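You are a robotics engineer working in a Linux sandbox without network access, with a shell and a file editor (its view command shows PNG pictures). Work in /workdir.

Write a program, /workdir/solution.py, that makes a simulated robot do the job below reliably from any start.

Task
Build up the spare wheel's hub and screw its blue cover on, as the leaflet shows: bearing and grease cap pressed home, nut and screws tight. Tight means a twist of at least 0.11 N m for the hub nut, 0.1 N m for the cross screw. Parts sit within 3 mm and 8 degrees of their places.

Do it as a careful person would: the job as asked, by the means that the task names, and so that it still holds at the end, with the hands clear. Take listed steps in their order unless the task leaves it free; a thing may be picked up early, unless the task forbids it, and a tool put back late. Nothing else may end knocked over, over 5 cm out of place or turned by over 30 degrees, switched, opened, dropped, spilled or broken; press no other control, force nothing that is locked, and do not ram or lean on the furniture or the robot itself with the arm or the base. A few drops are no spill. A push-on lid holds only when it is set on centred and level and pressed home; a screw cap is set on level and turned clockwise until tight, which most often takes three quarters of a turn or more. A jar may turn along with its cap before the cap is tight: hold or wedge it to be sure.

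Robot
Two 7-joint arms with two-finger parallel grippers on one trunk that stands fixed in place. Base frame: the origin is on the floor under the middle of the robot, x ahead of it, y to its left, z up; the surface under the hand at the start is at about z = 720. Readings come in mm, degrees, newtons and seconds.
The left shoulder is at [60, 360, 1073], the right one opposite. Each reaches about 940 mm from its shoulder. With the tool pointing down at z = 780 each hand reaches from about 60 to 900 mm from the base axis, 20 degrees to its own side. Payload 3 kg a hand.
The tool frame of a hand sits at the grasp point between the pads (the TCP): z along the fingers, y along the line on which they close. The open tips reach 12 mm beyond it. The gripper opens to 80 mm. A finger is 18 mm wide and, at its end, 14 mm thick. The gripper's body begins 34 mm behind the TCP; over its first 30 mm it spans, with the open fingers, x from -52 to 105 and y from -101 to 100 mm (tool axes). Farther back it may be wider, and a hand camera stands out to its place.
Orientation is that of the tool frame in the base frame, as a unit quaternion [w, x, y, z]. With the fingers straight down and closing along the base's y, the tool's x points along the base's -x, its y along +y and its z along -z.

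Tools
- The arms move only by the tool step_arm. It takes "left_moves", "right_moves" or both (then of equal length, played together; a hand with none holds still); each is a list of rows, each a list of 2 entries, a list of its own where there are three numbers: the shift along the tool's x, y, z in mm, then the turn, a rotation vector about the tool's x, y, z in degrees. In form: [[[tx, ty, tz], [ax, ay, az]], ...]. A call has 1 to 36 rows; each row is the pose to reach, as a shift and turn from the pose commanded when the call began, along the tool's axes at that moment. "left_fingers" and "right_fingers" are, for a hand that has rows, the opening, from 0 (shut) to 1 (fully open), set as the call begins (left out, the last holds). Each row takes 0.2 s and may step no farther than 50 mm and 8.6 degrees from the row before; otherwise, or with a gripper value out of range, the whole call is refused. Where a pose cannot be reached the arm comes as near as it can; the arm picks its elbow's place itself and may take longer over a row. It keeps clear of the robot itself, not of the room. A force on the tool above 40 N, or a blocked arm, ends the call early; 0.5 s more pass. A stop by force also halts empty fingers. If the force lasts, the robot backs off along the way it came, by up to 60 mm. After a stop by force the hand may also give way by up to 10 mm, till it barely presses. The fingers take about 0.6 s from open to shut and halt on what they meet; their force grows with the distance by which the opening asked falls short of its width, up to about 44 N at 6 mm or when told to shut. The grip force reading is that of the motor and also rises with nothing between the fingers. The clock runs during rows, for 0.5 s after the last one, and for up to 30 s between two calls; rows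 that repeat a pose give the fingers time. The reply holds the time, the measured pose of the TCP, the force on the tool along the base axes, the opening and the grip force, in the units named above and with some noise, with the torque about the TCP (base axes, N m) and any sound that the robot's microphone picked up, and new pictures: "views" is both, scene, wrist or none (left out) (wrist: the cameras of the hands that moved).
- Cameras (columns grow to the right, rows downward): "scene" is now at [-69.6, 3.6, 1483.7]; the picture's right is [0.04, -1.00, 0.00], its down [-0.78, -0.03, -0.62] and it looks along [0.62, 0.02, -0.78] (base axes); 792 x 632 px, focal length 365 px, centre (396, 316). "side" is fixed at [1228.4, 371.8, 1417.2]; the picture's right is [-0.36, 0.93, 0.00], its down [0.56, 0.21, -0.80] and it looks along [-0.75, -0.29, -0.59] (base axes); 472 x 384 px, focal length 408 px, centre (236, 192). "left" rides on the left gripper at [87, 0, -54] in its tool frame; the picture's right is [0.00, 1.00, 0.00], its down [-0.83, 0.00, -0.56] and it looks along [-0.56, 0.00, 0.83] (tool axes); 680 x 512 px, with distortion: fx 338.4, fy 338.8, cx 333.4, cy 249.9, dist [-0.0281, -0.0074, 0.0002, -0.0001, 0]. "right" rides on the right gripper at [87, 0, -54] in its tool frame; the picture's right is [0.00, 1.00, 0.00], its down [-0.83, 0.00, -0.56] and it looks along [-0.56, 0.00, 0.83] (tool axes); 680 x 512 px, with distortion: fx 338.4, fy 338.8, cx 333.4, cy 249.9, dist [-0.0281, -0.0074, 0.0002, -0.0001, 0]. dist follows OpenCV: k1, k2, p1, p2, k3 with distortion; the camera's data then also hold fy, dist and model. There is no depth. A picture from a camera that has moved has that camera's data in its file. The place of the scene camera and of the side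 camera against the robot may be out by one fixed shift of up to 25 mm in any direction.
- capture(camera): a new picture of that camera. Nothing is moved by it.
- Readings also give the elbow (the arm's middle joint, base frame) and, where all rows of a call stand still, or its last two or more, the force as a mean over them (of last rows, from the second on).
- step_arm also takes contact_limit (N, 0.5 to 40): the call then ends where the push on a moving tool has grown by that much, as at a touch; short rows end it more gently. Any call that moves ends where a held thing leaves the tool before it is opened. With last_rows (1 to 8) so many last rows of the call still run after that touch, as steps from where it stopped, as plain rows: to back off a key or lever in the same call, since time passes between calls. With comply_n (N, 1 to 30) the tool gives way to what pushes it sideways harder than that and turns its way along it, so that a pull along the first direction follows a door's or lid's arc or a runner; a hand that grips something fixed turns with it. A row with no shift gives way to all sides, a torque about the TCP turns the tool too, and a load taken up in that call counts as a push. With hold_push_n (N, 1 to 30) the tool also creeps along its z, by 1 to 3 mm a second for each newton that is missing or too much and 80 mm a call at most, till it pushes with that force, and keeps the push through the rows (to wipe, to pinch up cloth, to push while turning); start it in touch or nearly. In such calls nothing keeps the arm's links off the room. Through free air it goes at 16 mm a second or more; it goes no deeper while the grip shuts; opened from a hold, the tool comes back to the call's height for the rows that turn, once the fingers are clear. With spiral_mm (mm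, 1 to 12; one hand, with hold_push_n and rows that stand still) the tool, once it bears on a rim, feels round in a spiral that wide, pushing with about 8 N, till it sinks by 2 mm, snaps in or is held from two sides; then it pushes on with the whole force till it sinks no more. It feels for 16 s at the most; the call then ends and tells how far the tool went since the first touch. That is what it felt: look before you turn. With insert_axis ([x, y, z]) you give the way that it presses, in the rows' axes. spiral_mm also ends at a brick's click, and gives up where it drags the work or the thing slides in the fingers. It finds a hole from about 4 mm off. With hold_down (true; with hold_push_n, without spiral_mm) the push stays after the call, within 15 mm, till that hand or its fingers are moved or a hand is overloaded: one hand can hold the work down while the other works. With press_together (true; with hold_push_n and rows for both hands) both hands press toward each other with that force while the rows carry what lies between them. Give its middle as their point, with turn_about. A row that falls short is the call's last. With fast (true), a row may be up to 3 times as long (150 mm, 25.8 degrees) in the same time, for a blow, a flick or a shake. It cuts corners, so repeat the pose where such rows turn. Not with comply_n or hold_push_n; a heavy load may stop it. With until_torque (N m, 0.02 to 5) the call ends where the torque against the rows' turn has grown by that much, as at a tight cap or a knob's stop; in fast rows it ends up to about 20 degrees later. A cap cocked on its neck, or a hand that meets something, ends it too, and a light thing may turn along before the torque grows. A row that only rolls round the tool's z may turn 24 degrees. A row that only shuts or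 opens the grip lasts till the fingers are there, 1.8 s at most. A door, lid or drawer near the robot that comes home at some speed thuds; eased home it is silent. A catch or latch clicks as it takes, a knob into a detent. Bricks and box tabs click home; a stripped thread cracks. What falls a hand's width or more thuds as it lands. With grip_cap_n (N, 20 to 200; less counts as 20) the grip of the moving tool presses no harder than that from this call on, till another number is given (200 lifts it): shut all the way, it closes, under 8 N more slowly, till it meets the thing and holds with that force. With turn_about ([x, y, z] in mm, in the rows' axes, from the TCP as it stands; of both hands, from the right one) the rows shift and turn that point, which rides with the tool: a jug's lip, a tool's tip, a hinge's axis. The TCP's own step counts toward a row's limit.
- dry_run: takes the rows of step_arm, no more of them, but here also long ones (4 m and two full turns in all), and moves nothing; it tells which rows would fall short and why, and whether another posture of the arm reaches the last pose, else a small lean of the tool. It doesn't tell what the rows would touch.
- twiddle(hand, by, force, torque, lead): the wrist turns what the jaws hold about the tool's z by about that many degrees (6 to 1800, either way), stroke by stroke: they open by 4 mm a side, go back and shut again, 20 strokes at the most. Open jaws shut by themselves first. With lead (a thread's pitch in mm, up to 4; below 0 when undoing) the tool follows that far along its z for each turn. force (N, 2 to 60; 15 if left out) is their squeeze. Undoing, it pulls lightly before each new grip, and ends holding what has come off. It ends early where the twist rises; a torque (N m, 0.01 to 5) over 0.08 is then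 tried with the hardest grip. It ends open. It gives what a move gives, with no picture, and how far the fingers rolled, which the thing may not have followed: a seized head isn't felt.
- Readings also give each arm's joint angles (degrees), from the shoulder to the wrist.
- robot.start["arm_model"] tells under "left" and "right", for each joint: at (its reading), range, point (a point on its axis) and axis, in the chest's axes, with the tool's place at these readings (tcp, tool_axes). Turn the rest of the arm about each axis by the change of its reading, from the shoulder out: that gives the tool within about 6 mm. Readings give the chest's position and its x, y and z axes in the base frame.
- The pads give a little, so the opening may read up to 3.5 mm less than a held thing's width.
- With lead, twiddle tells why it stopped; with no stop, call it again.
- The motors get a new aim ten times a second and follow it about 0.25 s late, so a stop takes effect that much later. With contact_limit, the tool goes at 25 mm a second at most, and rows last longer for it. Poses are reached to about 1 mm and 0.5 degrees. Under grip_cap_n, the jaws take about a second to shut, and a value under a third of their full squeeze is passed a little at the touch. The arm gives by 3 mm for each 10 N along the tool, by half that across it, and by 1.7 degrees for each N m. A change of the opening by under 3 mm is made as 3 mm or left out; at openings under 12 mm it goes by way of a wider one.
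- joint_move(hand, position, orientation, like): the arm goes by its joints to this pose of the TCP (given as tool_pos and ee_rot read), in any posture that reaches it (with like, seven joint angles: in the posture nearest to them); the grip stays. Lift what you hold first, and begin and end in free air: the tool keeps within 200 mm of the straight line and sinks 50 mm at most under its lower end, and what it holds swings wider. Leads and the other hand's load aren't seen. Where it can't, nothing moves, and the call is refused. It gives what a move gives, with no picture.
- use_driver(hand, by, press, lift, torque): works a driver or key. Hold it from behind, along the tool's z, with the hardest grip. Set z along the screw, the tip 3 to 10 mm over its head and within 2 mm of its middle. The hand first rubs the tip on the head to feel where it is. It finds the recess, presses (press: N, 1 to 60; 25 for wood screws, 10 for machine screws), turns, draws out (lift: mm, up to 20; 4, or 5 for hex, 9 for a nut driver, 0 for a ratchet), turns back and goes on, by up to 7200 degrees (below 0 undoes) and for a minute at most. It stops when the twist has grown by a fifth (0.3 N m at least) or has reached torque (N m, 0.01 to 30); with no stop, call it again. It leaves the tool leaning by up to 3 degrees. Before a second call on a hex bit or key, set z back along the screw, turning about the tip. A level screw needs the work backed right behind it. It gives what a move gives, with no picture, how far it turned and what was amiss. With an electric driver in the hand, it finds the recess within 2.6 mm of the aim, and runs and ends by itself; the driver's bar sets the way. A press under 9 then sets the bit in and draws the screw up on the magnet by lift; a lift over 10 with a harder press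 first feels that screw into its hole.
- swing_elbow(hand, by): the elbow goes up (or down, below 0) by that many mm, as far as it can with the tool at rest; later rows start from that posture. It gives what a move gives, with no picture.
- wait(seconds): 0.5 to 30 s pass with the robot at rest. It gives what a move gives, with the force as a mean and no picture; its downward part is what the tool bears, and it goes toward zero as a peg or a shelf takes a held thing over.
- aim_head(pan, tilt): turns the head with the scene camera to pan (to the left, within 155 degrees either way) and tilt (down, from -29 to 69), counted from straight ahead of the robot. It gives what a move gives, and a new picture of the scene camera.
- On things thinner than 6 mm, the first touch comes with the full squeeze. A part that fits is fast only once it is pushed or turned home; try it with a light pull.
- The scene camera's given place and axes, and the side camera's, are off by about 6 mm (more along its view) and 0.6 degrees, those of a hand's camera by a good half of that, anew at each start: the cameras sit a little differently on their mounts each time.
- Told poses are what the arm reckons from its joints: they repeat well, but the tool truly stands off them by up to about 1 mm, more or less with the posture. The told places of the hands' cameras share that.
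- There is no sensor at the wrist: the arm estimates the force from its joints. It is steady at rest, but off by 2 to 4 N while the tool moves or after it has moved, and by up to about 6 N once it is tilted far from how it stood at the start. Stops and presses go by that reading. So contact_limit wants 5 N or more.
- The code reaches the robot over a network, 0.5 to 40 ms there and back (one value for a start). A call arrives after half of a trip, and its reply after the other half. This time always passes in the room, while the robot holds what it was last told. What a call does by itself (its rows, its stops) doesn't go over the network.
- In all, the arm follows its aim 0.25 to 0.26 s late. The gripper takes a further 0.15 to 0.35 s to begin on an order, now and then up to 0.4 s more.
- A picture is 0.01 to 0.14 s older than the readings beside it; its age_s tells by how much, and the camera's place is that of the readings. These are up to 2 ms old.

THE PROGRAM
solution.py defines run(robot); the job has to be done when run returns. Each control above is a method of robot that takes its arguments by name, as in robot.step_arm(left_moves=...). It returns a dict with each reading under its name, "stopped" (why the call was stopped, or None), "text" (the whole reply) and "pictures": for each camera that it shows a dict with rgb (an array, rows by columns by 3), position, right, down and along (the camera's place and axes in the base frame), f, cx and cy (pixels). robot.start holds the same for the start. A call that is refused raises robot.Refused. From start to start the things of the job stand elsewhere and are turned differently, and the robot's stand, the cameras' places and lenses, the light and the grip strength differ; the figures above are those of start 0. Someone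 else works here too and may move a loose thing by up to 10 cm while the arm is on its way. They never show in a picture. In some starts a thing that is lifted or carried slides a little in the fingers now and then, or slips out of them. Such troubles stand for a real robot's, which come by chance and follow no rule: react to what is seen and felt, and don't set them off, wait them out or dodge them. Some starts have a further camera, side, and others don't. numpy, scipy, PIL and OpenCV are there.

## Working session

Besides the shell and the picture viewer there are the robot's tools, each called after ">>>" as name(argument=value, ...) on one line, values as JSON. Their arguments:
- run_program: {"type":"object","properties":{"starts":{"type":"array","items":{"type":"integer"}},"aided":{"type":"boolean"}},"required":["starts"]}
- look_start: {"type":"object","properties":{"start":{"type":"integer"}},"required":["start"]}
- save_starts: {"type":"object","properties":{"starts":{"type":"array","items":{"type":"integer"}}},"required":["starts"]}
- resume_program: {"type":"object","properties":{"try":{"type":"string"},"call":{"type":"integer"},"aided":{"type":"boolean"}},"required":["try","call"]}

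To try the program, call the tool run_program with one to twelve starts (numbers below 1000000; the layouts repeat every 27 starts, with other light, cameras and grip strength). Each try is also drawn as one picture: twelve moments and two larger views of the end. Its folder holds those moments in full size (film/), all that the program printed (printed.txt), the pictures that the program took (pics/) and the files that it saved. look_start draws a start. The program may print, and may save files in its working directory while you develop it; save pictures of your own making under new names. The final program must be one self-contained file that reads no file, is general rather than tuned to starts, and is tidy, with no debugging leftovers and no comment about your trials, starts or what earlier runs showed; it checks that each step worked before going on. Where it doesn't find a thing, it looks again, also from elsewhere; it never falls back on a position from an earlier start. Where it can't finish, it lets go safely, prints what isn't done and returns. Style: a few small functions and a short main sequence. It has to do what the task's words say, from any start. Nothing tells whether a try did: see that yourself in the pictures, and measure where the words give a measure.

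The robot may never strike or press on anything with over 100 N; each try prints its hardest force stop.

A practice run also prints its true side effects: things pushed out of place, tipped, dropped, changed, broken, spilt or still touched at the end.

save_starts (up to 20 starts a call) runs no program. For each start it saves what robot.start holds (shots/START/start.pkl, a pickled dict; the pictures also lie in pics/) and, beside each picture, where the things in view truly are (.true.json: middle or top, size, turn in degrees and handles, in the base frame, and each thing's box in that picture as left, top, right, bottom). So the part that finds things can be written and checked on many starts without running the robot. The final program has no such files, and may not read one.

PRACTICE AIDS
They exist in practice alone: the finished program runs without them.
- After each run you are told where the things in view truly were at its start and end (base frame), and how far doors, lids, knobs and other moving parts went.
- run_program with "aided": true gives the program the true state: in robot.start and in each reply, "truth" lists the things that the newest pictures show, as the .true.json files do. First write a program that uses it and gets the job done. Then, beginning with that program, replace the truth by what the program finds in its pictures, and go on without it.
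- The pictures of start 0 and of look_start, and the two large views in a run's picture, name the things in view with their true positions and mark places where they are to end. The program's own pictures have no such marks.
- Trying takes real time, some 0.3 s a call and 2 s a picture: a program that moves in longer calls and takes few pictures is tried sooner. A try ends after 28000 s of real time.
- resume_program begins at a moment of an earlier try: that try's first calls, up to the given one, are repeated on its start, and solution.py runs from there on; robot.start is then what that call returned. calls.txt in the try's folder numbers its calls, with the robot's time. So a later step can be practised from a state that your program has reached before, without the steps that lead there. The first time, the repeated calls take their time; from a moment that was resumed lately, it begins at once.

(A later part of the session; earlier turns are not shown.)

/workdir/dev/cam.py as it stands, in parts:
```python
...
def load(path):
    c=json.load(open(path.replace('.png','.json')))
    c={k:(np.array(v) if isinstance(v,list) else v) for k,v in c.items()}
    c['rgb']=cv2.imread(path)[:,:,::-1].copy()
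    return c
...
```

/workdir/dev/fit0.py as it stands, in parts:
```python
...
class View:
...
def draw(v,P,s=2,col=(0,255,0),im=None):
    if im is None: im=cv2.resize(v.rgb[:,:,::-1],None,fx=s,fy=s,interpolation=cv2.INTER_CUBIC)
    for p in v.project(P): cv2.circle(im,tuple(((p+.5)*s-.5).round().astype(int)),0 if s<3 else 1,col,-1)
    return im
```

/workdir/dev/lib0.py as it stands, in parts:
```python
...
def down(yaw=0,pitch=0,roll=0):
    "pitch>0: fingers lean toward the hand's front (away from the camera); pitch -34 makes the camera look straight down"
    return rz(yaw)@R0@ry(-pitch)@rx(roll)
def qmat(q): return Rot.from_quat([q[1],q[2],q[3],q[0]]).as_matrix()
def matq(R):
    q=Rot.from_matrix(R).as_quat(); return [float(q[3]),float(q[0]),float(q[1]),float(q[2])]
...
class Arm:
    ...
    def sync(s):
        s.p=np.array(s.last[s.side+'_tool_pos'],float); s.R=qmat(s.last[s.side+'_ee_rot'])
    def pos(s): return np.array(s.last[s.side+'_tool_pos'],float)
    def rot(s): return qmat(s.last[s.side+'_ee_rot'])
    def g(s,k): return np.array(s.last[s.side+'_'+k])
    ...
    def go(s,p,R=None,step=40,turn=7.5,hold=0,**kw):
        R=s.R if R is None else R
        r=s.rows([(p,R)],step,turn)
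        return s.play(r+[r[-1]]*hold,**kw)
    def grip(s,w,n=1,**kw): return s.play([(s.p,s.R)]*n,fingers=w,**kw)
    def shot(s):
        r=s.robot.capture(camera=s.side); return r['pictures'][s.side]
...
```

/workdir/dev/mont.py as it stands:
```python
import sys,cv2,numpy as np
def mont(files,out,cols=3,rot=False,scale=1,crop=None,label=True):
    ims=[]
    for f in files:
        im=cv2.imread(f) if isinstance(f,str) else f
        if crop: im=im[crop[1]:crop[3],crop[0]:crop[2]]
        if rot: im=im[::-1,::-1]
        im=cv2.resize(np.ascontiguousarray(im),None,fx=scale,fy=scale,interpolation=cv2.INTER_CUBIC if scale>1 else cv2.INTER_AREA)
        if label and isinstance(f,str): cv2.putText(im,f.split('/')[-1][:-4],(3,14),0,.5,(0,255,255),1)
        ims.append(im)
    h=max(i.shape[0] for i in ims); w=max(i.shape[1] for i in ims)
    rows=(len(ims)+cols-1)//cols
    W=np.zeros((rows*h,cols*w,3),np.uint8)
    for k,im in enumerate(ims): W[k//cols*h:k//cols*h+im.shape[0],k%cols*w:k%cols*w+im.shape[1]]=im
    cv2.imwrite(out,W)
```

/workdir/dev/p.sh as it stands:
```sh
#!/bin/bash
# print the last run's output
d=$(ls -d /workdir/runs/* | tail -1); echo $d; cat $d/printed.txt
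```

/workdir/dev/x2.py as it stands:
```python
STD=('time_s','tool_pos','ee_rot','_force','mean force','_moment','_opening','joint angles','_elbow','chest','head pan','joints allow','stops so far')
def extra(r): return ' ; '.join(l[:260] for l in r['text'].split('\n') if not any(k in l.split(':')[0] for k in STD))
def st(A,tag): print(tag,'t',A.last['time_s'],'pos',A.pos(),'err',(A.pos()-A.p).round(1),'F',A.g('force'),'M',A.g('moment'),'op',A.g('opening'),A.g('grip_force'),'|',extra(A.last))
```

View /workdir/runs/010_start7/film.png

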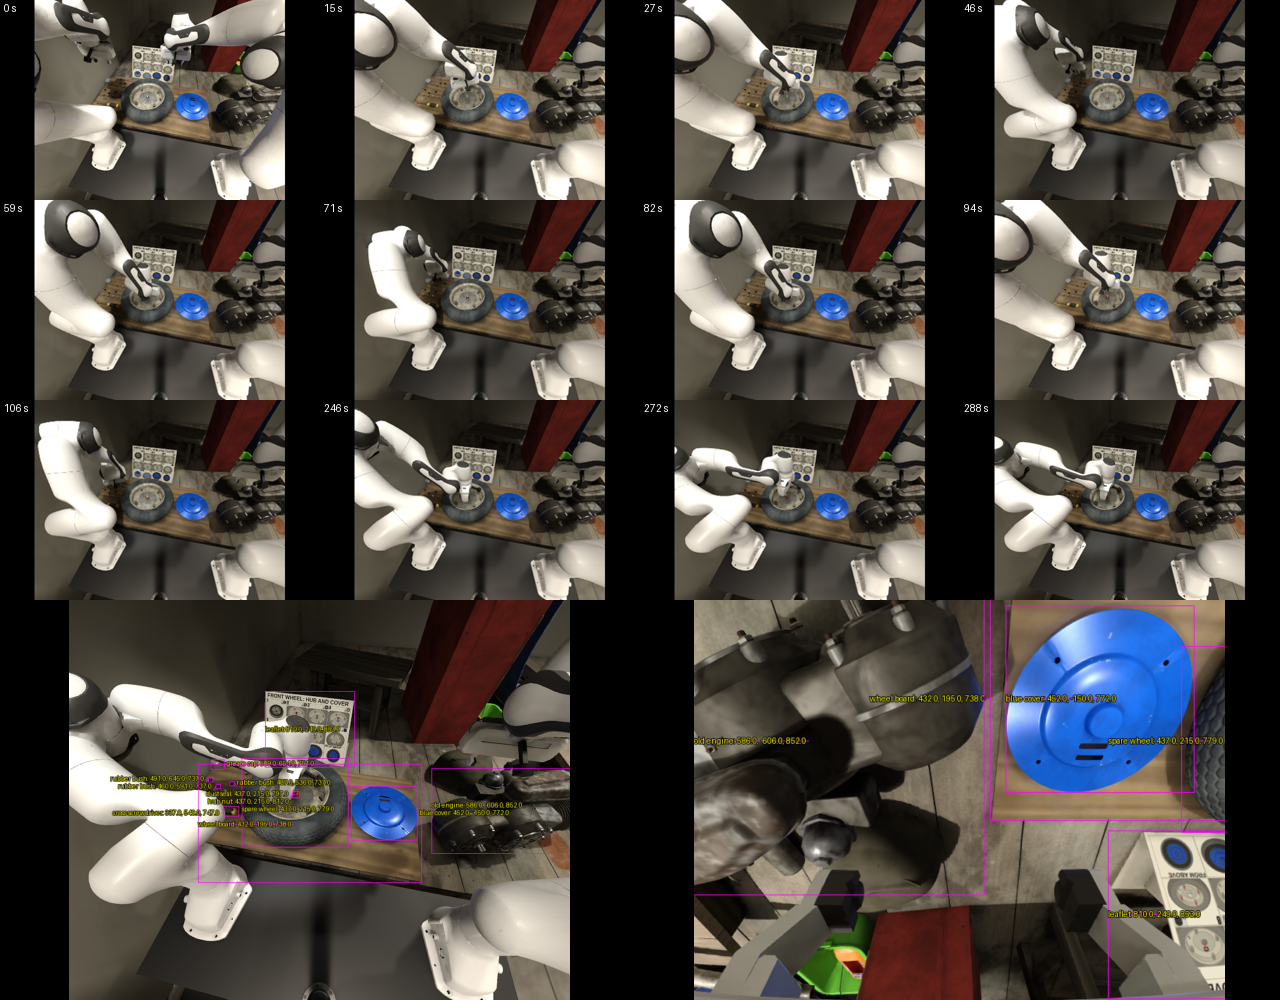

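```bash
cd /workdir
cat > dev/e7.py <<'E'
def run(robot):
    L=Arm(robot,'left'); R=Arm(robot,'right')
    R.go([420,-360,1080],down(),step=48)
    def e(tag): print(tag,L.last['time_s'],(L.pos()-L.p).round(1),Rot.from_matrix(L.rot()@L.R.T).as_rotvec(degrees=True).round(2),'F',L.g('force'),'M',L.g('moment'))
    L.go([437,215,900],down(),step=48); e('arr')
    for k in range(2): L.grip(20,1); e('hold')
    for d in ([0,0,-30],[.5,0,0],[.5,0,0],[-.5,0,0],[-.5,0,0],[0,.5,0],[0,-1,0],[0,0,.5],[0,0,-1],[0,0,30],[20,0,0],[-20,0,0],[0,20,0],[0,-20,0]):
        L.go(L.p+d); e(str(d))
    r=robot.dry_run(left_moves=[[[-100,300,0],[0,0,-80]]]); print({k:v for k,v in r.items() if k not in('pictures','truth')})
    r=robot.dry_run(left_moves=[[[-600,300,100],[0,0,-80]]]); print({k:v for k,v in r.items() if k not in('pictures','truth')})
    def j(tag): print(tag,L.last['time_s'],L.pos(),L.g('joint angles'),L.g('elbow'),L.g('moment'))
    j('0')
    for a in (30,60,30,0,-60,-120,-180,-120,-60,0):
        n=int(np.ceil(abs(Rot.from_matrix(L.R.T@down(a)).magnitude())/np.radians(23.9)))
        L.go(L.p,down(a),turn=23.9); j(a)
    for p,Q in (([600,600,850],down(90,15)),([450,640,800],down(90,30)),([380,600,800],down(60,30)),([700,500,800],down(0,-40)),([437,215,900],down(0,35)),([437,215,900],down(0,-45)),([437,215,900],down(0,0))):
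        L.go(p,Q,step=48,turn=8.4); j('p')
    L.last=robot.swing_elbow(hand='left',by=100); j('swing'); print(extra(L.last))
E
cat dev/lib0.py dev/fit0.py dev/x1.py dev/x2.py dev/e7.py > solution.py
```

```text
(no output)
```

>>> run_program(starts=[7])

```text
start 7: the program ran to its end; ended at 50 s after 38 calls; force stops 0; side effects: none; picture: runs/011_start7/film.png
truly, at the start (base frame, mm): spacer middle [601.0, 540.0, 737.0], turned -175.0 degrees; dust seal middle [652.0, 560.0, 735.0], turned -30.0 degrees; axle washer middle [562.0, 495.0, 743.0], turned -90.0 degrees; rubber bush middle [491.0, 645.0, 737.0], turned 145.0 degrees; rubber bush middle [460.0, 591.0, 737.0], turned -167.0 degrees; rubber bush middle [487.0, 536.0, 737.0], turned -90.0 degrees; rubber bush middle [605.0, 492.0, 737.0], turned -37.0 degrees; blue cover middle [452.0, -150.0, 772.0], turned -90.0 degrees; ball bearing middle [666.0, 471.0, 737.0], turned 89.0 degrees; hub nut middle [562.0, 555.0, 737.0], turned -90.0 degrees; grease cap middle [589.0, 654.0, 751.0], turned 146.0 degrees; cross screw middle [394.0, 619.0, 736.0], turned 20.0 degrees; cross screw middle [394.0, 589.0, 736.0], turned -82.0 degrees; cross screw middle [432.0, 536.0, 743.0], turned -90.0 degrees; cross screw middle [432.0, 489.0, 743.0], turned -90.0 degrees; spare wheel middle [437.0, 215.0, 779.0], turned -90.0 degrees
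truly, at the end (base frame, mm): spacer middle [601.0, 540.0, 737.0], turned -175.0 degrees; dust seal middle [652.0, 560.0, 735.0], turned -30.0 degrees; axle washer middle [562.0, 495.0, 743.0], turned -90.0 degrees; rubber bush middle [491.0, 645.0, 737.0], turned 145.0 degrees; rubber bush middle [460.0, 591.0, 737.0], turned -167.0 degrees; rubber bush middle [487.0, 536.0, 737.0], turned -90.0 degrees; rubber bush middle [605.0, 492.0, 737.0], turned -37.0 degrees; blue cover middle [452.0, -150.0, 772.0], turned -90.0 degrees; ball bearing middle [666.0, 471.0, 737.0], turned 89.0 degrees; hub nut middle [562.0, 555.0, 737.0], turned -90.0 degrees; grease cap middle [589.0, 654.0, 751.0], turned 146.0 degrees; cross screw middle [394.0, 619.0, 736.0], turned 20.0 degrees; cross screw middle [394.0, 589.0, 736.0], turned -82.0 degrees; cross screw middle [432.0, 536.0, 743.0], turned -90.0 degrees; cross screw middle [432.0, 489.0, 743.0], turned -90.0 degrees; spare wheel middle [437.0, 215.0, 779.0], turned -90.0 degrees
23.0 degrees; no clear posture reaches the last pose from here)', 'left hand would fall short': 'row 1 (row 1: the arm is stretched; short by 196.0 mm and 23.0 degrees; no clear posture reaches the last pose from here)'}
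0 19.1 [437.5 214.1 899.5] [ -3.1  -6.3  25.2 155.2   5.2  30.6  17.4] [ 101.1  327.1 1395. ] [-0.07  0.    0.12]
30 20.2 [437.2 214.6 899.6] [ -5.4  -6.4  27.5 155.2   5.7  30.6  47.4] [ 100.9  325.9 1394.9] [-0.13  0.15  0.07]
60 21.1 [437.2 214.8 899.5] [ -7.7  -6.5  29.8 155.2   6.1  30.7  77. ] [ 100.1  323.8 1394.8] [-0.13  0.02  0.09]
30 22.0 [437.  214.5 899.7] [ -4.7  -6.5  26.8 155.3   5.5  30.5  46.9] [ 101.  326. 1395.] [-0.05 -0.01  0.13]
0 22.9 [437.2 214.2 899.7] [ -1.9  -6.3  23.9 155.3   5.1  30.4  17.4] [ 100.8  328.  1395.1] [-0.1  -0.27  0.14]
-60 24.1 [437.3 214.3 899.7] [  3.4  -6.   18.3 155.2   4.1  30.5 -42.1] [ 103.   330.9 1395.1] [-0.23 -0.15  0.15]
-120 25.2 [436.9 214.7 899.8] [   8.3   -5.9   13.2  155.2    3.    30.7 -101.2] [ 104.2  335.1 1395.8] [-0.07  0.01  0.15]
-180 26.3 [437.2 214.3 899.8] [  13.    -5.8    8.4  155.2    1.7   30.6 -160.3] [ 104.9  336.9 1395.8] [-0.03  0.07  0.03]
-120 27.5 [437.3 214.7 899.7] [   9.1   -5.9   12.4  155.2    2.7   30.7 -100.6] [ 104.1  335.1 1396.1] [-0.32  0.03  0.02]
-60 28.6 [437.3 214.7 899.9] [  5.2  -6.1  16.4 155.3   3.7  30.5 -41.2] [ 102.9  333.  1395.8] [-0.11 -0.13  0.2 ]
0 29.7 [437.2 214.2 900. ] [ -4.7  -6.5  26.8 155.3   5.7  30.4  17.3] [ 100.   326.1 1395.1] [-0.14  0.16  0.09]
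p 32.5 [600.5 599.8 850.2] [-21.6  25.1  -1.  121.2 -27.   30.9  90.5] [ 254.   438.  1324.1] [ 0.04  0.05 -0.05]
p 34.1 [449.9 639.8 799.8] [ 16.8  31.1 -50.8 142.7 -56.4   3.4 119.3] [ 278.  361. 1317.] [ 0.03  0.06 -0.06]
p 35.7 [379.8 599.6 799.8] [ 21.9  34.4 -51.5 165.  -12.8 -32.9  53.9] [ 289.   337.1 1304.9] [-0.01  0.13 -0.09]
p 39.0 [700.  499.7 800.9] [-10.5  81.2   2.2  24.5  -8.9 113.5 -10.3] [ 379.8  416.  1039.9] [-0.31  0.26  0.27]
p 44.4 [437.4 215.2 900.3] [  79.9  -15.2  -66.7  158.5 -113.3   21.2  118.3] [ 126.   424.1 1387. ] [-0.01  0.11 -0.06]
p 47.0 [436.7 214.8 899.6] [ 129.8  -43.7 -110.2  122.7  -19.8   86.5   39.2] [ 271.9  494.  1282. ] [-0.31  0.16  0.27]
p 48.7 [437.7 215.5 900. ] [ 96.1 -25.6 -80.9 152.7 -42.3  39.5  51.4] [ 154.   475.  1364.1] [-0.27  0.    0.08]
swing 49.9 [437.6 214.6 900.1] [ 83.3 -12.8 -65.8 154.5 -22.1  32.7  37.1] [ 129.9  406.1 1389.1] [-0.01 -0.16  0.14]
left hand out of reach, approached as far as the arm can: row 1
```

```bash
cd /workdir && dev/p.sh | head -34 | cut -c1-700
```

```text
/workdir/runs/011_start7
arr 6.0 [-0.3  0.5 -0.1] [-0.11  0.   -0.  ] F [-0.9  1.   0.4] M [-0.12 -0.07  0.05]
hold 8.1 [ 0.8 -0.3  0.2] [-0.11 -0.11  0.  ] F [ 0.1  1.3 -0.3] M [-0.18  0.04  0.06]
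hold 8.9 [ 0.7 -0.3  0.2] [-0.11 -0.11  0.  ] F [ 0.   1.3 -0.2] M [-0.18  0.03  0.07]
[0, 0, -30] 9.6 [-0.4 -0.3  0.9] [ 0.   -0.11  0.  ] F [0.  1.2 0.4] M [-0.07  0.13  0.23]
[0.5, 0, 0] 10.3 [0.8 0.  0.2] [-0.11 -0.11  0.  ] F [-0.7  1.3  0.8] M [-0.11  0.06  0.2 ]
[0.5, 0, 0] 11.1 [0.2 0.  0.1] [-0.11 -0.11  0.  ] F [-0.7  1.3  0.8] M [-0.1   0.07  0.2 ]
[-0.5, 0, 0] 11.8 [0.7 0.  0.1] [-0.11 -0.11  0.  ] F [-0.7  1.4  0.8] M [-0.13  0.07  0.2 ]
[-0.5, 0, 0] 12.5 [ 0.1 -0.4  0.1] [-0.11 -0.11  0.  ] F [-0.4  1.2  0.3] M [-0.1   0.07  0.15]
[0, 0.5, 0] 13.2 [0.  0.3 0.1] [-0.11  0.   -0.  ] F [-0.6  0.6  0.1] M [-0.05  0.03  0.12]
[0, -1, 0] 14.0 [0.1 0.1 0.2] [-0.11 -0.11  0.  ] F [-0.9  0.7  0.3] M [0.01 0.03 0.12]
[0, 0, 0.5] 14.7 [ 0.   0.2 -0.3] [-0.11  0.   -0.  ] F [-0.9  0.7  0.3] M [0.   0.04 0.12]
[0, 0, -1] 15.4 [0.  0.1 0.7] [-0.11 -0.11  0.  ] F [-0.9  0.7  0.2] M [0.   0.03 0.12]
[0, 0, 30] 16.2 [ 0.3 -0.2  0.6] [-0.11 -0.11 -0.11] F [-0.3 -0.3 -0.9] M [-0.12 -0.04  0.1 ]
[20, 0, 0] 16.9 [ 0.9  0.2 -0.1] [0. 0. 0.] F [-0.3  0.3 -0.2] M [-0.16  0.01  0.15]
[-20, 0, 0] 17.6 [0.9 0.5 0. ] [-0.11 -0.23 -0.11] F [0.4 0.  0.4] M [0.03 0.22 0.13]
[0, 20, 0] 18.4 [-0.3 -0.4  0. ] [-0.11 -0.11 -0.11] F [-0.1 -0.8  0.5] M [0.13 0.02 0.27]
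[0, -20, 0] 19.1 [ 0.5 -0.4  0. ] [ 0.    0.   -0.11] F [0.2 0.2 1. ] M [-0.07  0.    0.12]
{'stopped': None, 'text': 'every row is in reach', 'every row is in reach': ''}
{'stopped': None, 'text': 'left hand would fall short: row 1 (row 1: the arm is stretched; short by 196.0 mm and 23.0 degrees; no clear posture reaches the last pose from here)', 'left hand would fall short': 'row 1 (row 1: the arm is stretched; short by 196.0 mm and 23.0 degrees; no clear posture reaches the last pose from here)'}
0 19.1 [437.5 214.1 899.5] [ -3.1  -6.3  25.2 155.2   5.2  30.6  17.4] [ 101.1  327.1 1395. ] [-0.07  0.    0.12]
30 20.2 [437.2 214.6 899.6] [ -5.4  -6.4  27.5 155.2   5.7  30.6  47.4] [ 100.9  325.9 1394.9] [-0.13  0.15  0.07]
60 21.1 [437.2 214.8 899.5] [ -7.7  -6.5  29.8 155.2   6.1  30.7  77. ] [ 100.1  323.8 1394.8] [-0.13  0.02  0.09]
30 22.0 [437.  214.5 899.7] [ -4.7  -6.5  26.8 155.3   5.5  30.5  46.9] [ 101.  326. 1395.] [-0.05 -0.01  0.13]
0 22.9 [437.2 214.2 899.7] [ -1.9  -6.3  23.9 155.3   5.1  30.4  17.4] [ 100.8  328.  1395.1] [-0.1  -0.27  0.14]
-60 24.1 [437.3 214.3 899.7] [  3.4  -6.   18.3 155.2   4.1  30.5 -42.1] [ 103.   330.9 1395.1] [-0.23 -0.15  0.15]
-120 25.2 [436.9 214.7 899.8] [   8.3   -5.9   13.2  155.2    3.    30.7 -101.2] [ 104.2  335.1 1395.8] [-0.07  0.01  0.15]
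-180 26.3 [437.2 214.3 899.8] [  13.    -5.8    8.4  155.2    1.7   30.6 -160.3] [ 104.9  336.9 1395.8] [-0.03  0.07  0.03]
-120 27.5 [437.3 214.7 899.7] [   9.1   -5.9   12.4  155.2    2.7   30.7 -100.6] [ 104.1  335.1 1396.1] [-0.32  0.03  0.02]
-60 28.6 [437.3 214.7 899.9] [  5.2  -6.1  16.4 155.3   3.7  30.5 -41.2] [ 102.9  333.  1395.8] [-0.11 -0.13  0.2 ]
0 29.7 [437.2 214.2 900. ] [ -4.7  -6.5  26.8 155.3   5.7  30.4  17.3] [ 100.   326.1 1395.1] [-0.14  0.16  0.09]
p 32.5 [600.5 599.8 850.2] [-21.6  25.1  -1.  121.2 -27.   30.9  90.5] [ 254.   438.  1324.1] [ 0.04  0.05 -0.05]
p 34.1 [449.9 639.8 799.8] [ 16.8  31.1 -50.8 142.7 -56.4   3.4 119.3] [ 278.  361. 1317.] [ 0.03  0.06 -0.06]
p 35.7 [379.8 599.6 799.8] [ 21.9  34.4 -51.5 165.  -12.8 -32.9  53.9] [ 289.   337.1 1304.9] [-0.01  0.13 -0.09]
```

```bash
cd /workdir && cat > dev/kin.py <<'E'
class Chain:
    """Kinematics of one arm, from the model in robot.start."""

    def __init__(self, start, side):
        model = start['arm_model'][side]
        chest, axes = np.array(start['chest position']), np.array(start['chest axes'])
        self.at = np.radians(model['at'])
        self.low, self.high = np.radians(model['range']).T
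        self.points = chest + np.array(model['point']) @ axes
        self.axes = np.array(model['axis']) @ axes
        self.axes /= np.linalg.norm(self.axes, axis=1, keepdims=True)
        self.tcp = np.array(start[side + '_tool_pos'])
        self.tool = from_quat(start[side + '_ee_rot'])

    def forward(self, q):
        """Tool position, tool axes, and a point and the axis of each joint."""
        turns = Rot.from_rotvec(self.axes * (q - self.at)[:, None]).as_matrix()
        R, t, points, axes = np.eye(3), np.zeros(3), [], []
        for point, axis, turn in zip(self.points, self.axes, turns):
            points.append(R @ point + t)
            axes.append(R @ axis)
            R = R @ turn
            t = points[-1] - R @ point
        return R @ self.tcp + t, R @ self.tool, np.array(points), np.array(axes)

    def inverse(self, p, R, q, rest=None):
        """Joint angles near q that reach the pose, drawn toward the posture rest; None if there are none."""
        for i in range(60):
            at, tool, points, axes = self.forward(q)
            miss = np.r_[(p - at) / 300, Rot.from_matrix(R @ tool.T).as_rotvec()]
            if np.abs(miss).max() < 2e-3 and (rest is None or i > 25):
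                return q
            J = np.c_[np.cross(axes, at - points) / 300, axes].T
            back = J.T @ np.linalg.inv(J @ J.T + 2e-3 * np.eye(6))
            step = back @ miss
            if rest is not None and i < 25:
                pull = .2 * (rest - q) * [0, 0, 1, 0, .2, 0, 0] + np.clip(q, self.low + .3, self.high - .3) - q
                step += pull - back @ (J @ pull)
            q = np.clip(q + step / max(1, np.abs(step).max() / .4), self.low + .03, self.high - .03)
        return None
E
cat > dev/e8.py <<'E'
def from_quat(q): return qmat(q)
def run(robot):
    L=Arm(robot,'left'); R=Arm(robot,'right'); K=Chain(robot.start,'left'); KR=Chain(robot.start,'right')
    import time
    def jm(A,K,p,Q):
        p=np.array(p,float); b=np.arctan2(p[1]-K.points[0][1],p[0]-60); yaw=np.arctan2(-Q[0,1],Q[1,1])
        seed=np.array([-b,.2,0,2.2,0,.8,(yaw-b+.8+np.pi)%(2*np.pi)-np.pi-.8]); t=time.process_time(); q=K.inverse(p,Q,seed,seed); t=time.process_time()-t
        if q is None: print('no ik',p); return
        t0=A.last['time_s']; q0=A.g('joint angles')
        try: A.last=robot.joint_move(hand=A.side,position=p.tolist(),orientation=matq(Q),like=np.degrees(q).tolist())
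        except robot.Refused as e: print('refused',e); return
        A.sync(); print('dt %.1f dq %.0f cpu %.3f'%(A.last['time_s']-t0,np.abs(A.g('joint angles')-q0).max(),t),(A.pos()-p).round(1),np.degrees(q).round(0),(A.g('joint angles')-np.degrees(q)).round(0),(K.forward(np.radians(A.g('joint angles')))[0]-A.pos()).round(1),extra(A.last))
    jm(L,K,[480,360,900],down()); 
    jm(R,KR,[560,-200,1100],down(90,75)); v=R.shot(); pickle.dump((v,L.g('joint angles'),robot.start['arm_model']),open('a.pkl','wb'))
    robot.capture(camera='scene')
    jm(R,KR,[420,-360,1080],down())
    for p,Q in (([600,600,850],down(90,15)),([450,640,830],down(90,30)),([450,560,830],down(60,30)),([700,500,830],down(0,-20)),([437,215,900],down(0,35)),([437,215,900],down(0,-45)),([437,215,900],down(0,0)),([437,215,900],down(-180,0)),([447,215,900],down(-180,0)),([437,215,900],down(60,0))):
        jm(L,K,p,Q)
E
cat dev/lib0.py dev/fit0.py dev/x1.py dev/x2.py dev/kin.py dev/e8.py > solution.py
```

```text
(no output)
```

>>> run_program(starts=[7])

```text
start 7: the program ran to its end; ended at 26 s after 11 calls; force stops 0; side effects: none; picture: runs/012_start7/film.png
truly, at the start (base frame, mm): spacer middle [601.0, 540.0, 737.0], turned -175.0 degrees; dust seal middle [652.0, 560.0, 735.0], turned -30.0 degrees; axle washer middle [562.0, 495.0, 743.0], turned -90.0 degrees; rubber bush middle [491.0, 645.0, 737.0], turned 145.0 degrees; rubber bush middle [460.0, 591.0, 737.0], turned -167.0 degrees; rubber bush middle [487.0, 536.0, 737.0], turned -90.0 degrees; rubber bush middle [605.0, 492.0, 737.0], turned -37.0 degrees; blue cover middle [452.0, -150.0, 772.0], turned -90.0 degrees; ball bearing middle [666.0, 471.0, 737.0], turned 89.0 degrees; hub nut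 middle [562.0, 555.0, 737.0], turned -90.0 degrees; grease cap middle [589.0, 654.0, 751.0], turned 146.0 degrees; cross screw middle [394.0, 619.0, 736.0], turned 20.0 degrees; cross screw middle [394.0, 589.0, 736.0], turned -82.0 degrees; cross screw middle [432.0, 536.0, 743.0], turned -90.0 degrees; cross screw middle [432.0, 489.0, 743.0], turned -90.0 degrees; spare wheel middle [437.0, 215.0, 779.0], turned -90.0 degrees
truly, at the end (base frame, mm): spacer middle [601.0, 540.0, 737.0], turned -175.0 degrees; dust seal middle [652.0, 560.0, 735.0], turned -30.0 degrees; axle washer middle [562.0, 495.0, 743.0], turned -90.0 degrees; rubber bush middle [491.0, 645.0, 737.0], turned 145.0 degrees; rubber bush middle [460.0, 591.0, 737.0], turned -167.0 degrees; rubber bush middle [487.0, 536.0, 737.0], turned -90.0 degrees; rubber bush middle [605.0, 492.0, 737.0], turned -37.0 degrees; blue cover middle [452.0, -150.0, 772.0], turned -90.0 degrees; ball bearing middle [666.0, 471.0, 737.0], turned 89.0 degrees; hub nut middle [562.0, 555.0, 737.0], turned -90.0 degrees; grease cap middle [589.0, 654.0, 751.0], turned 146.0 degrees; cross screw middle [394.0, 619.0, 736.0], turned 20.0 degrees; cross screw middle [394.0, 589.0, 736.0], turned -82.0 degrees; cross screw middle [432.0, 536.0, 743.0], turned -90.0 degrees; cross screw middle [432.0, 489.0, 743.0], turned -90.0 degrees; spare wheel middle [437.0, 215.0, 779.0], turned -90.0 degrees
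dt 1.6 dq 33 cpu 0.009 [ 0.4 -0.1 -0.2] [ -0.  -4.  -0. 152.   0.  31.   0.] [-1.  0.  1. -0. -0. -0. -0.] [-0.   0.3 -0.2] 
no ik [ 560. -200. 1100.]
dt 4.0 dq 59 cpu 0.005 [-0.1 -0.2  0.2] [  0. -34.  -0. 150.   0.  64.  -0.] [ 0. -0.  0. -0. -0. -0.  0.] [0.5 0.3 0.7] 
dt 5.3 dq 88 cpu 0.005 [ 0.   0.5 -0.3] [-18.  25.  -4. 122. -25.  30.  89.] [ 1.  0. -1. -0.  1.  0. -1.] [ 0.6 -0.4  0.3] 
no ik [450. 640. 830.]
no ik [450. 560. 830.]
dt 3.0 dq 98 cpu 0.005 [ 0.7 -0.5 -0.3] [-11.  47.  -1.  81.  -4.  72. -10.] [ 0.  0.  0. -0. -0.  0.  0.] [-0.4 -0.4 -0.9] 
no ik [437. 215. 900.]
dt 2.0 dq 43 cpu 0.005 [-0.5  0.   0.4] [ 15.  17.   0. 123.  11.  84.  10.] [-0. -0.  0.  0.  0.  0.  0.] [-0.1 -0.  -0.3] 
dt 1.9 dq 53 cpu 0.005 [-0.3 -0.1  0.4] [ 21.  -6.  -0. 155.  -0.  31.  21.] [-2.  0.  2. -0.  1.  0. -1.] [ 0.1 -0.5 -0.4] 
dt 5.0 dq 179 cpu 0.007 [-0.1  0.  -0.1] [  21.   -6.    0.  155.   -0.   31. -159.] [ 3. -0. -3.  0. -1. -0.  0.] [-0.4 -0.  -0.2] 
dt 0.8 dq 2 cpu 0.008 [-0.1  0.4 -0.2] [  21.   -4.    0.  154.   -0.   31. -159.] [ 3.  0. -3.  0. -1. -0.  0.] [-0.4  0.5 -0.7] 
dt 6.4 dq 239 cpu 0.005 [0.4 0.  0.2] [ 21.  -6.   0. 155.  -0.  31.  81.] [-7.  0.  7. -0.  1. -0. -1.] [ 0.3 -0.  -0.1]
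```

```bash
cd /workdir && python - <<'E'
import sys; sys.path.insert(0,'dev')
import pickle,numpy as np,cv2
from fit0 import *
from mont import mont
ims=[]
for k,cam in ((0,'side'),(7,'side')):
    d=pickle.load(open(f'shots/{k}/start.pkl','rb')); v=View(d['pictures'][cam])
    im=None
    for side in ('left','right'):
        m=d['arm_model'][side]; P=np.array(m['point'])+[0,0,1073]; A=np.array(m['axis'])
        for j in (3,5):
            im=draw(v,np.array([P[j]+A[j]*s for s in np.arange(0,131,10)]),3,(0,255,0),im)
            im=draw(v,np.array([P[j]-A[j]*s for s in np.arange(0,131,10)]),3,(0,0,255),im)
    ims.append(im[:700])
mont(ims,'v/a.png',cols=1,scale=.8)
E
```

```text
(no output)
```

View /workdir/v/a.png

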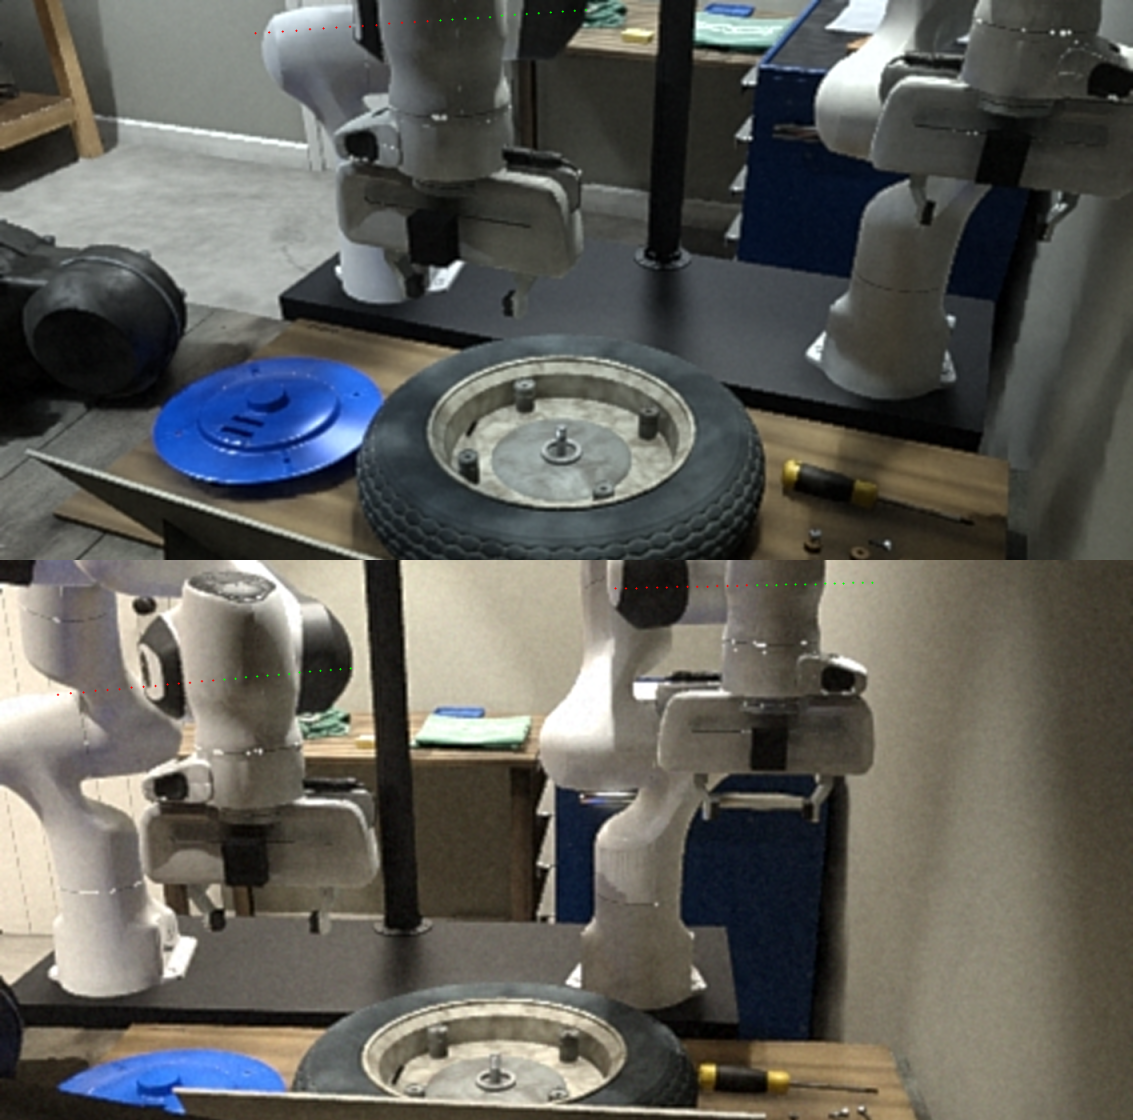

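```bash
mkdir -p /workdir/src && cd /workdir
cat > src/a_geometry.py <<'E'
"""Builds up the spare wheel's hub and screws its blue cover on. Units: mm, degrees, N, N m."""
import cv2
import numpy as np
from scipy.spatial.transform import Rotation as Rot

X, Y, Z = np.eye(3)


class GiveUp(Exception):
    """A step cannot be finished."""


# ---------------------------------------------------------------- geometry

def norm(v):
    return np.linalg.norm(v, axis=-1)


def unit(v):
    return v / (norm(v)[..., None] + 1e-12)


def dot(u, v):
    return np.sum(u * v, axis=-1)


def apply(R, v):
    return np.einsum('...ij,...j->...i', R, v)


def turn(axis, degrees):
    """Rotation matrices about a unit axis."""
    a = np.radians(degrees)[..., None, None]
    K = np.cross(np.eye(3), axis)
    return np.eye(3) + np.sin(a) * K + (1 - np.cos(a)) * (K @ K)


def angle(u, v):
    return np.degrees(np.arccos(np.clip(dot(unit(u), unit(v)), -1, 1)))


def angle_about(axis, u, v):
    """The turn about axis that takes u toward v."""
    return np.degrees(np.arctan2(dot(axis, np.cross(u, v)), dot(u, v) - dot(u, axis) * dot(v, axis)))


def angle_for(axis, u, v, product, branch):
    """The turn of u about axis that gives it this dot product with v (nan if there is none)."""
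    reach = norm(np.cross(axis, u)) * norm(np.cross(axis, v))
    cosine = (product - dot(u, axis) * dot(v, axis)) / (reach + 1e-12)
    return angle_about(axis, u, v) + branch * np.degrees(np.arccos(np.where(np.abs(cosine) <= 1, cosine, np.nan)))


def facing(yaw=0., pitch=0., roll=0.):
    """Tool axes. At zero the fingers point down with the camera behind them; pitch lowers the camera."""
    return turn(Z, yaw) @ np.diag([-1., 1., -1.]) @ turn(Y, -pitch) @ turn(X, roll)


def across(axis):
    """Two unit vectors square to an axis and to each other."""
    u = unit(np.cross(Y if abs(axis[1]) < .9 else X, axis))
    return u, np.cross(axis, u)


def grid(xs, ys, zs):
    return np.stack(np.meshgrid(xs, ys, zs, indexing='ij'), -1).reshape(-1, 3).astype(float)


def cylinder_distance(points, centre, axis, radius, half):
    along = (points - centre) @ axis
    side = np.sqrt(np.maximum(dot(points - centre, points - centre) - along ** 2, 0)) - radius
    end = np.abs(along) - half
    return np.hypot(np.maximum(side, 0), np.maximum(end, 0)) + np.minimum(np.maximum(side, end), 0)


def box_distance(points, low, high):
    out = np.maximum(np.asarray(low) - points, points - high)
    return norm(np.maximum(out, 0)) + np.minimum(out.max(-1), 0)


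class Chain:
    """Kinematics of one arm."""

    def __init__(self, model, chest, chest_axes):
        self.at = np.array(model['at'])
        self.low, self.high = np.array(model['range']).T
        self.points = chest + np.array(model['point']) @ chest_axes
        self.axes = unit(np.array(model['axis']) @ chest_axes)
        self.tcp = chest + np.array(model['tcp']) @ chest_axes
        self.tool = Rot.from_matrix((np.array(model['tool_axes']) @ chest_axes).T).as_matrix()

    def forward(self, q):
        """For rows of joint angles: the TCP, the tool's axes, and each joint's point and axis."""
        R, shift, points, axes = np.tile(np.eye(3), (len(q), 1, 1)), np.zeros(3), [], []
        for point, axis, change in zip(self.points, self.axes, (q - self.at).T):
            points.append(R @ point + shift)
            axes.append(R @ axis)
            R = R @ turn(axis, change)
            shift = points[-1] - R @ point
        return R @ self.tcp + shift, R @ self.tool, points, axes

    def inverse(self, p, R):
        """Rows of joint angles that reach a pose, one for each sampled angle of the last joint and each branch."""
        a, (shoulder, elbow, wrist, flange) = self.axes, self.points[[0, 3, 5, 6]]
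        last, wrist_branch, shoulder_branch = grid(np.arange(self.low[6], self.high[6], 1.5), (1, -1), (1, -1)).T
        d = np.zeros((7, len(last)))
        d[6] = last - self.at[6]
        hand = R @ self.tool.T
        link = hand @ turn(a[6], -d[6])
        back = shoulder - (p + hand @ (flange - self.tcp) + link @ (wrist - flange))
        upper, lower = shoulder - elbow, wrist - elbow
        product = (upper @ upper + lower @ lower - dot(back, back)) / 2
        d[3] = angle_for(a[3], lower, upper, product, -np.sign(angle_about(a[3], lower, upper)))
        seen, wanted = apply(link.swapaxes(1, 2), back), turn(a[3], -d[3]) @ upper - lower
        d[5] = angle_for(a[5], seen, a[4], wanted @ a[4], wrist_branch)
        d[4] = angle_about(a[4], apply(turn(a[5], d[5]), seen), wanted)
        arm = link @ turn(a[5], -d[5]) @ turn(a[4], -d[4]) @ turn(a[3], -d[3])
        d[1] = angle_for(a[1], a[2], a[0], arm @ a[2] @ a[0], shoulder_branch)
        d[0] = angle_about(a[0], turn(a[1], d[1]) @ a[2], arm @ a[2])
        d[2] = angle_about(a[2], a[1], turn(a[1], -d[1]) @ turn(a[0], -d[0]) @ arm @ a[1])
        middle = (self.low + self.high) / 2
        q = (self.at + d.T - middle + 180) % 360 - 180 + middle
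        return q[((q > self.low) & (q < self.high)).all(1)]
E
cat > dev/t1.py <<'E'
import pickle,time
exec(open('src/a_geometry.py').read())
np.set_printoptions(suppress=True,precision=1,linewidth=200)
d=pickle.load(open('shots/7/start.pkl','rb'))
for side in ('left','right'):
    K=Chain(d['arm_model'][side],np.array(d['chest position']),np.array(d['chest axes']))
    print(K.tool.round(2).tolist(),K.low,K.high,K.axes[[3,5]].round(2))
    for p,Q in (([600,300,850],facing(0,0)),([450,640,830],facing(90,30)),([437,215,900],facing(0,35))):
        p=np.array(p,float)*[1,1 if side=='left' else -1,1]
        t=time.time(); q=K.inverse(p,Q); t=time.time()-t
        if len(q):
            a,b,P,A=K.forward(q); print(len(q),t,np.abs(a-p).max(),np.abs(b-Q).max(),q[P[3][:,2].argmax()])
E
python dev/t1.py
```

```text
[[-1.0, 0.0, 0.0], [0.0, 1.0, -0.0], [-0.0, -0.0, -1.0]] [-164.  -99. -164.    6. -164.  -33. -209.] [164.  99. 164. 174. 164. 179. 119.] [[-0.3  0.9  0. ]
 [-0.3  0.9 -0. ]]
112 0.0038127899169921875 0.08843491912966783 7.676304036863257e-12 [  4.9  19.9   1.4 128.8  -0.9  31.3   7. ]
237 0.0032966136932373047 0.07223481327901027 1.1961320822706512e-11 [ 14.2  22.3 -48.7 143.8 -59.6  10.6 118. ]
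392 0.0027692317962646484 0.09505509709833859 2.4368951301312336e-11 [ -53.8  -11.1   70.7  151.  -132.9    1.  -207.5]
[[-1.0, -0.0, 0.0], [-0.0, 1.0, 0.0], [-0.0, 0.0, -1.0]] [-164.  -99. -164.    6. -164.  -33. -209.] [164.  99. 164. 174. 164. 179. 119.] [[-0.6  0.8  0. ]
 [-0.6  0.8  0. ]]
112 0.003488302230834961 0.08365729511808695 7.666089985036706e-12 [  4.8  19.9   1.5 128.8  -1.   31.3   7. ]
108 0.0034482479095458984 0.07866845141307977 1.0638712133470563e-11 [ -42.3   23.     0.1  125.4   26.5   55.8 -152. ]
392 0.0030765533447265625 0.07961513031216327 1.8814394486810215e-11 [ -53.7  -11.1   70.7  151.  -132.9    1.  -207.5]
```

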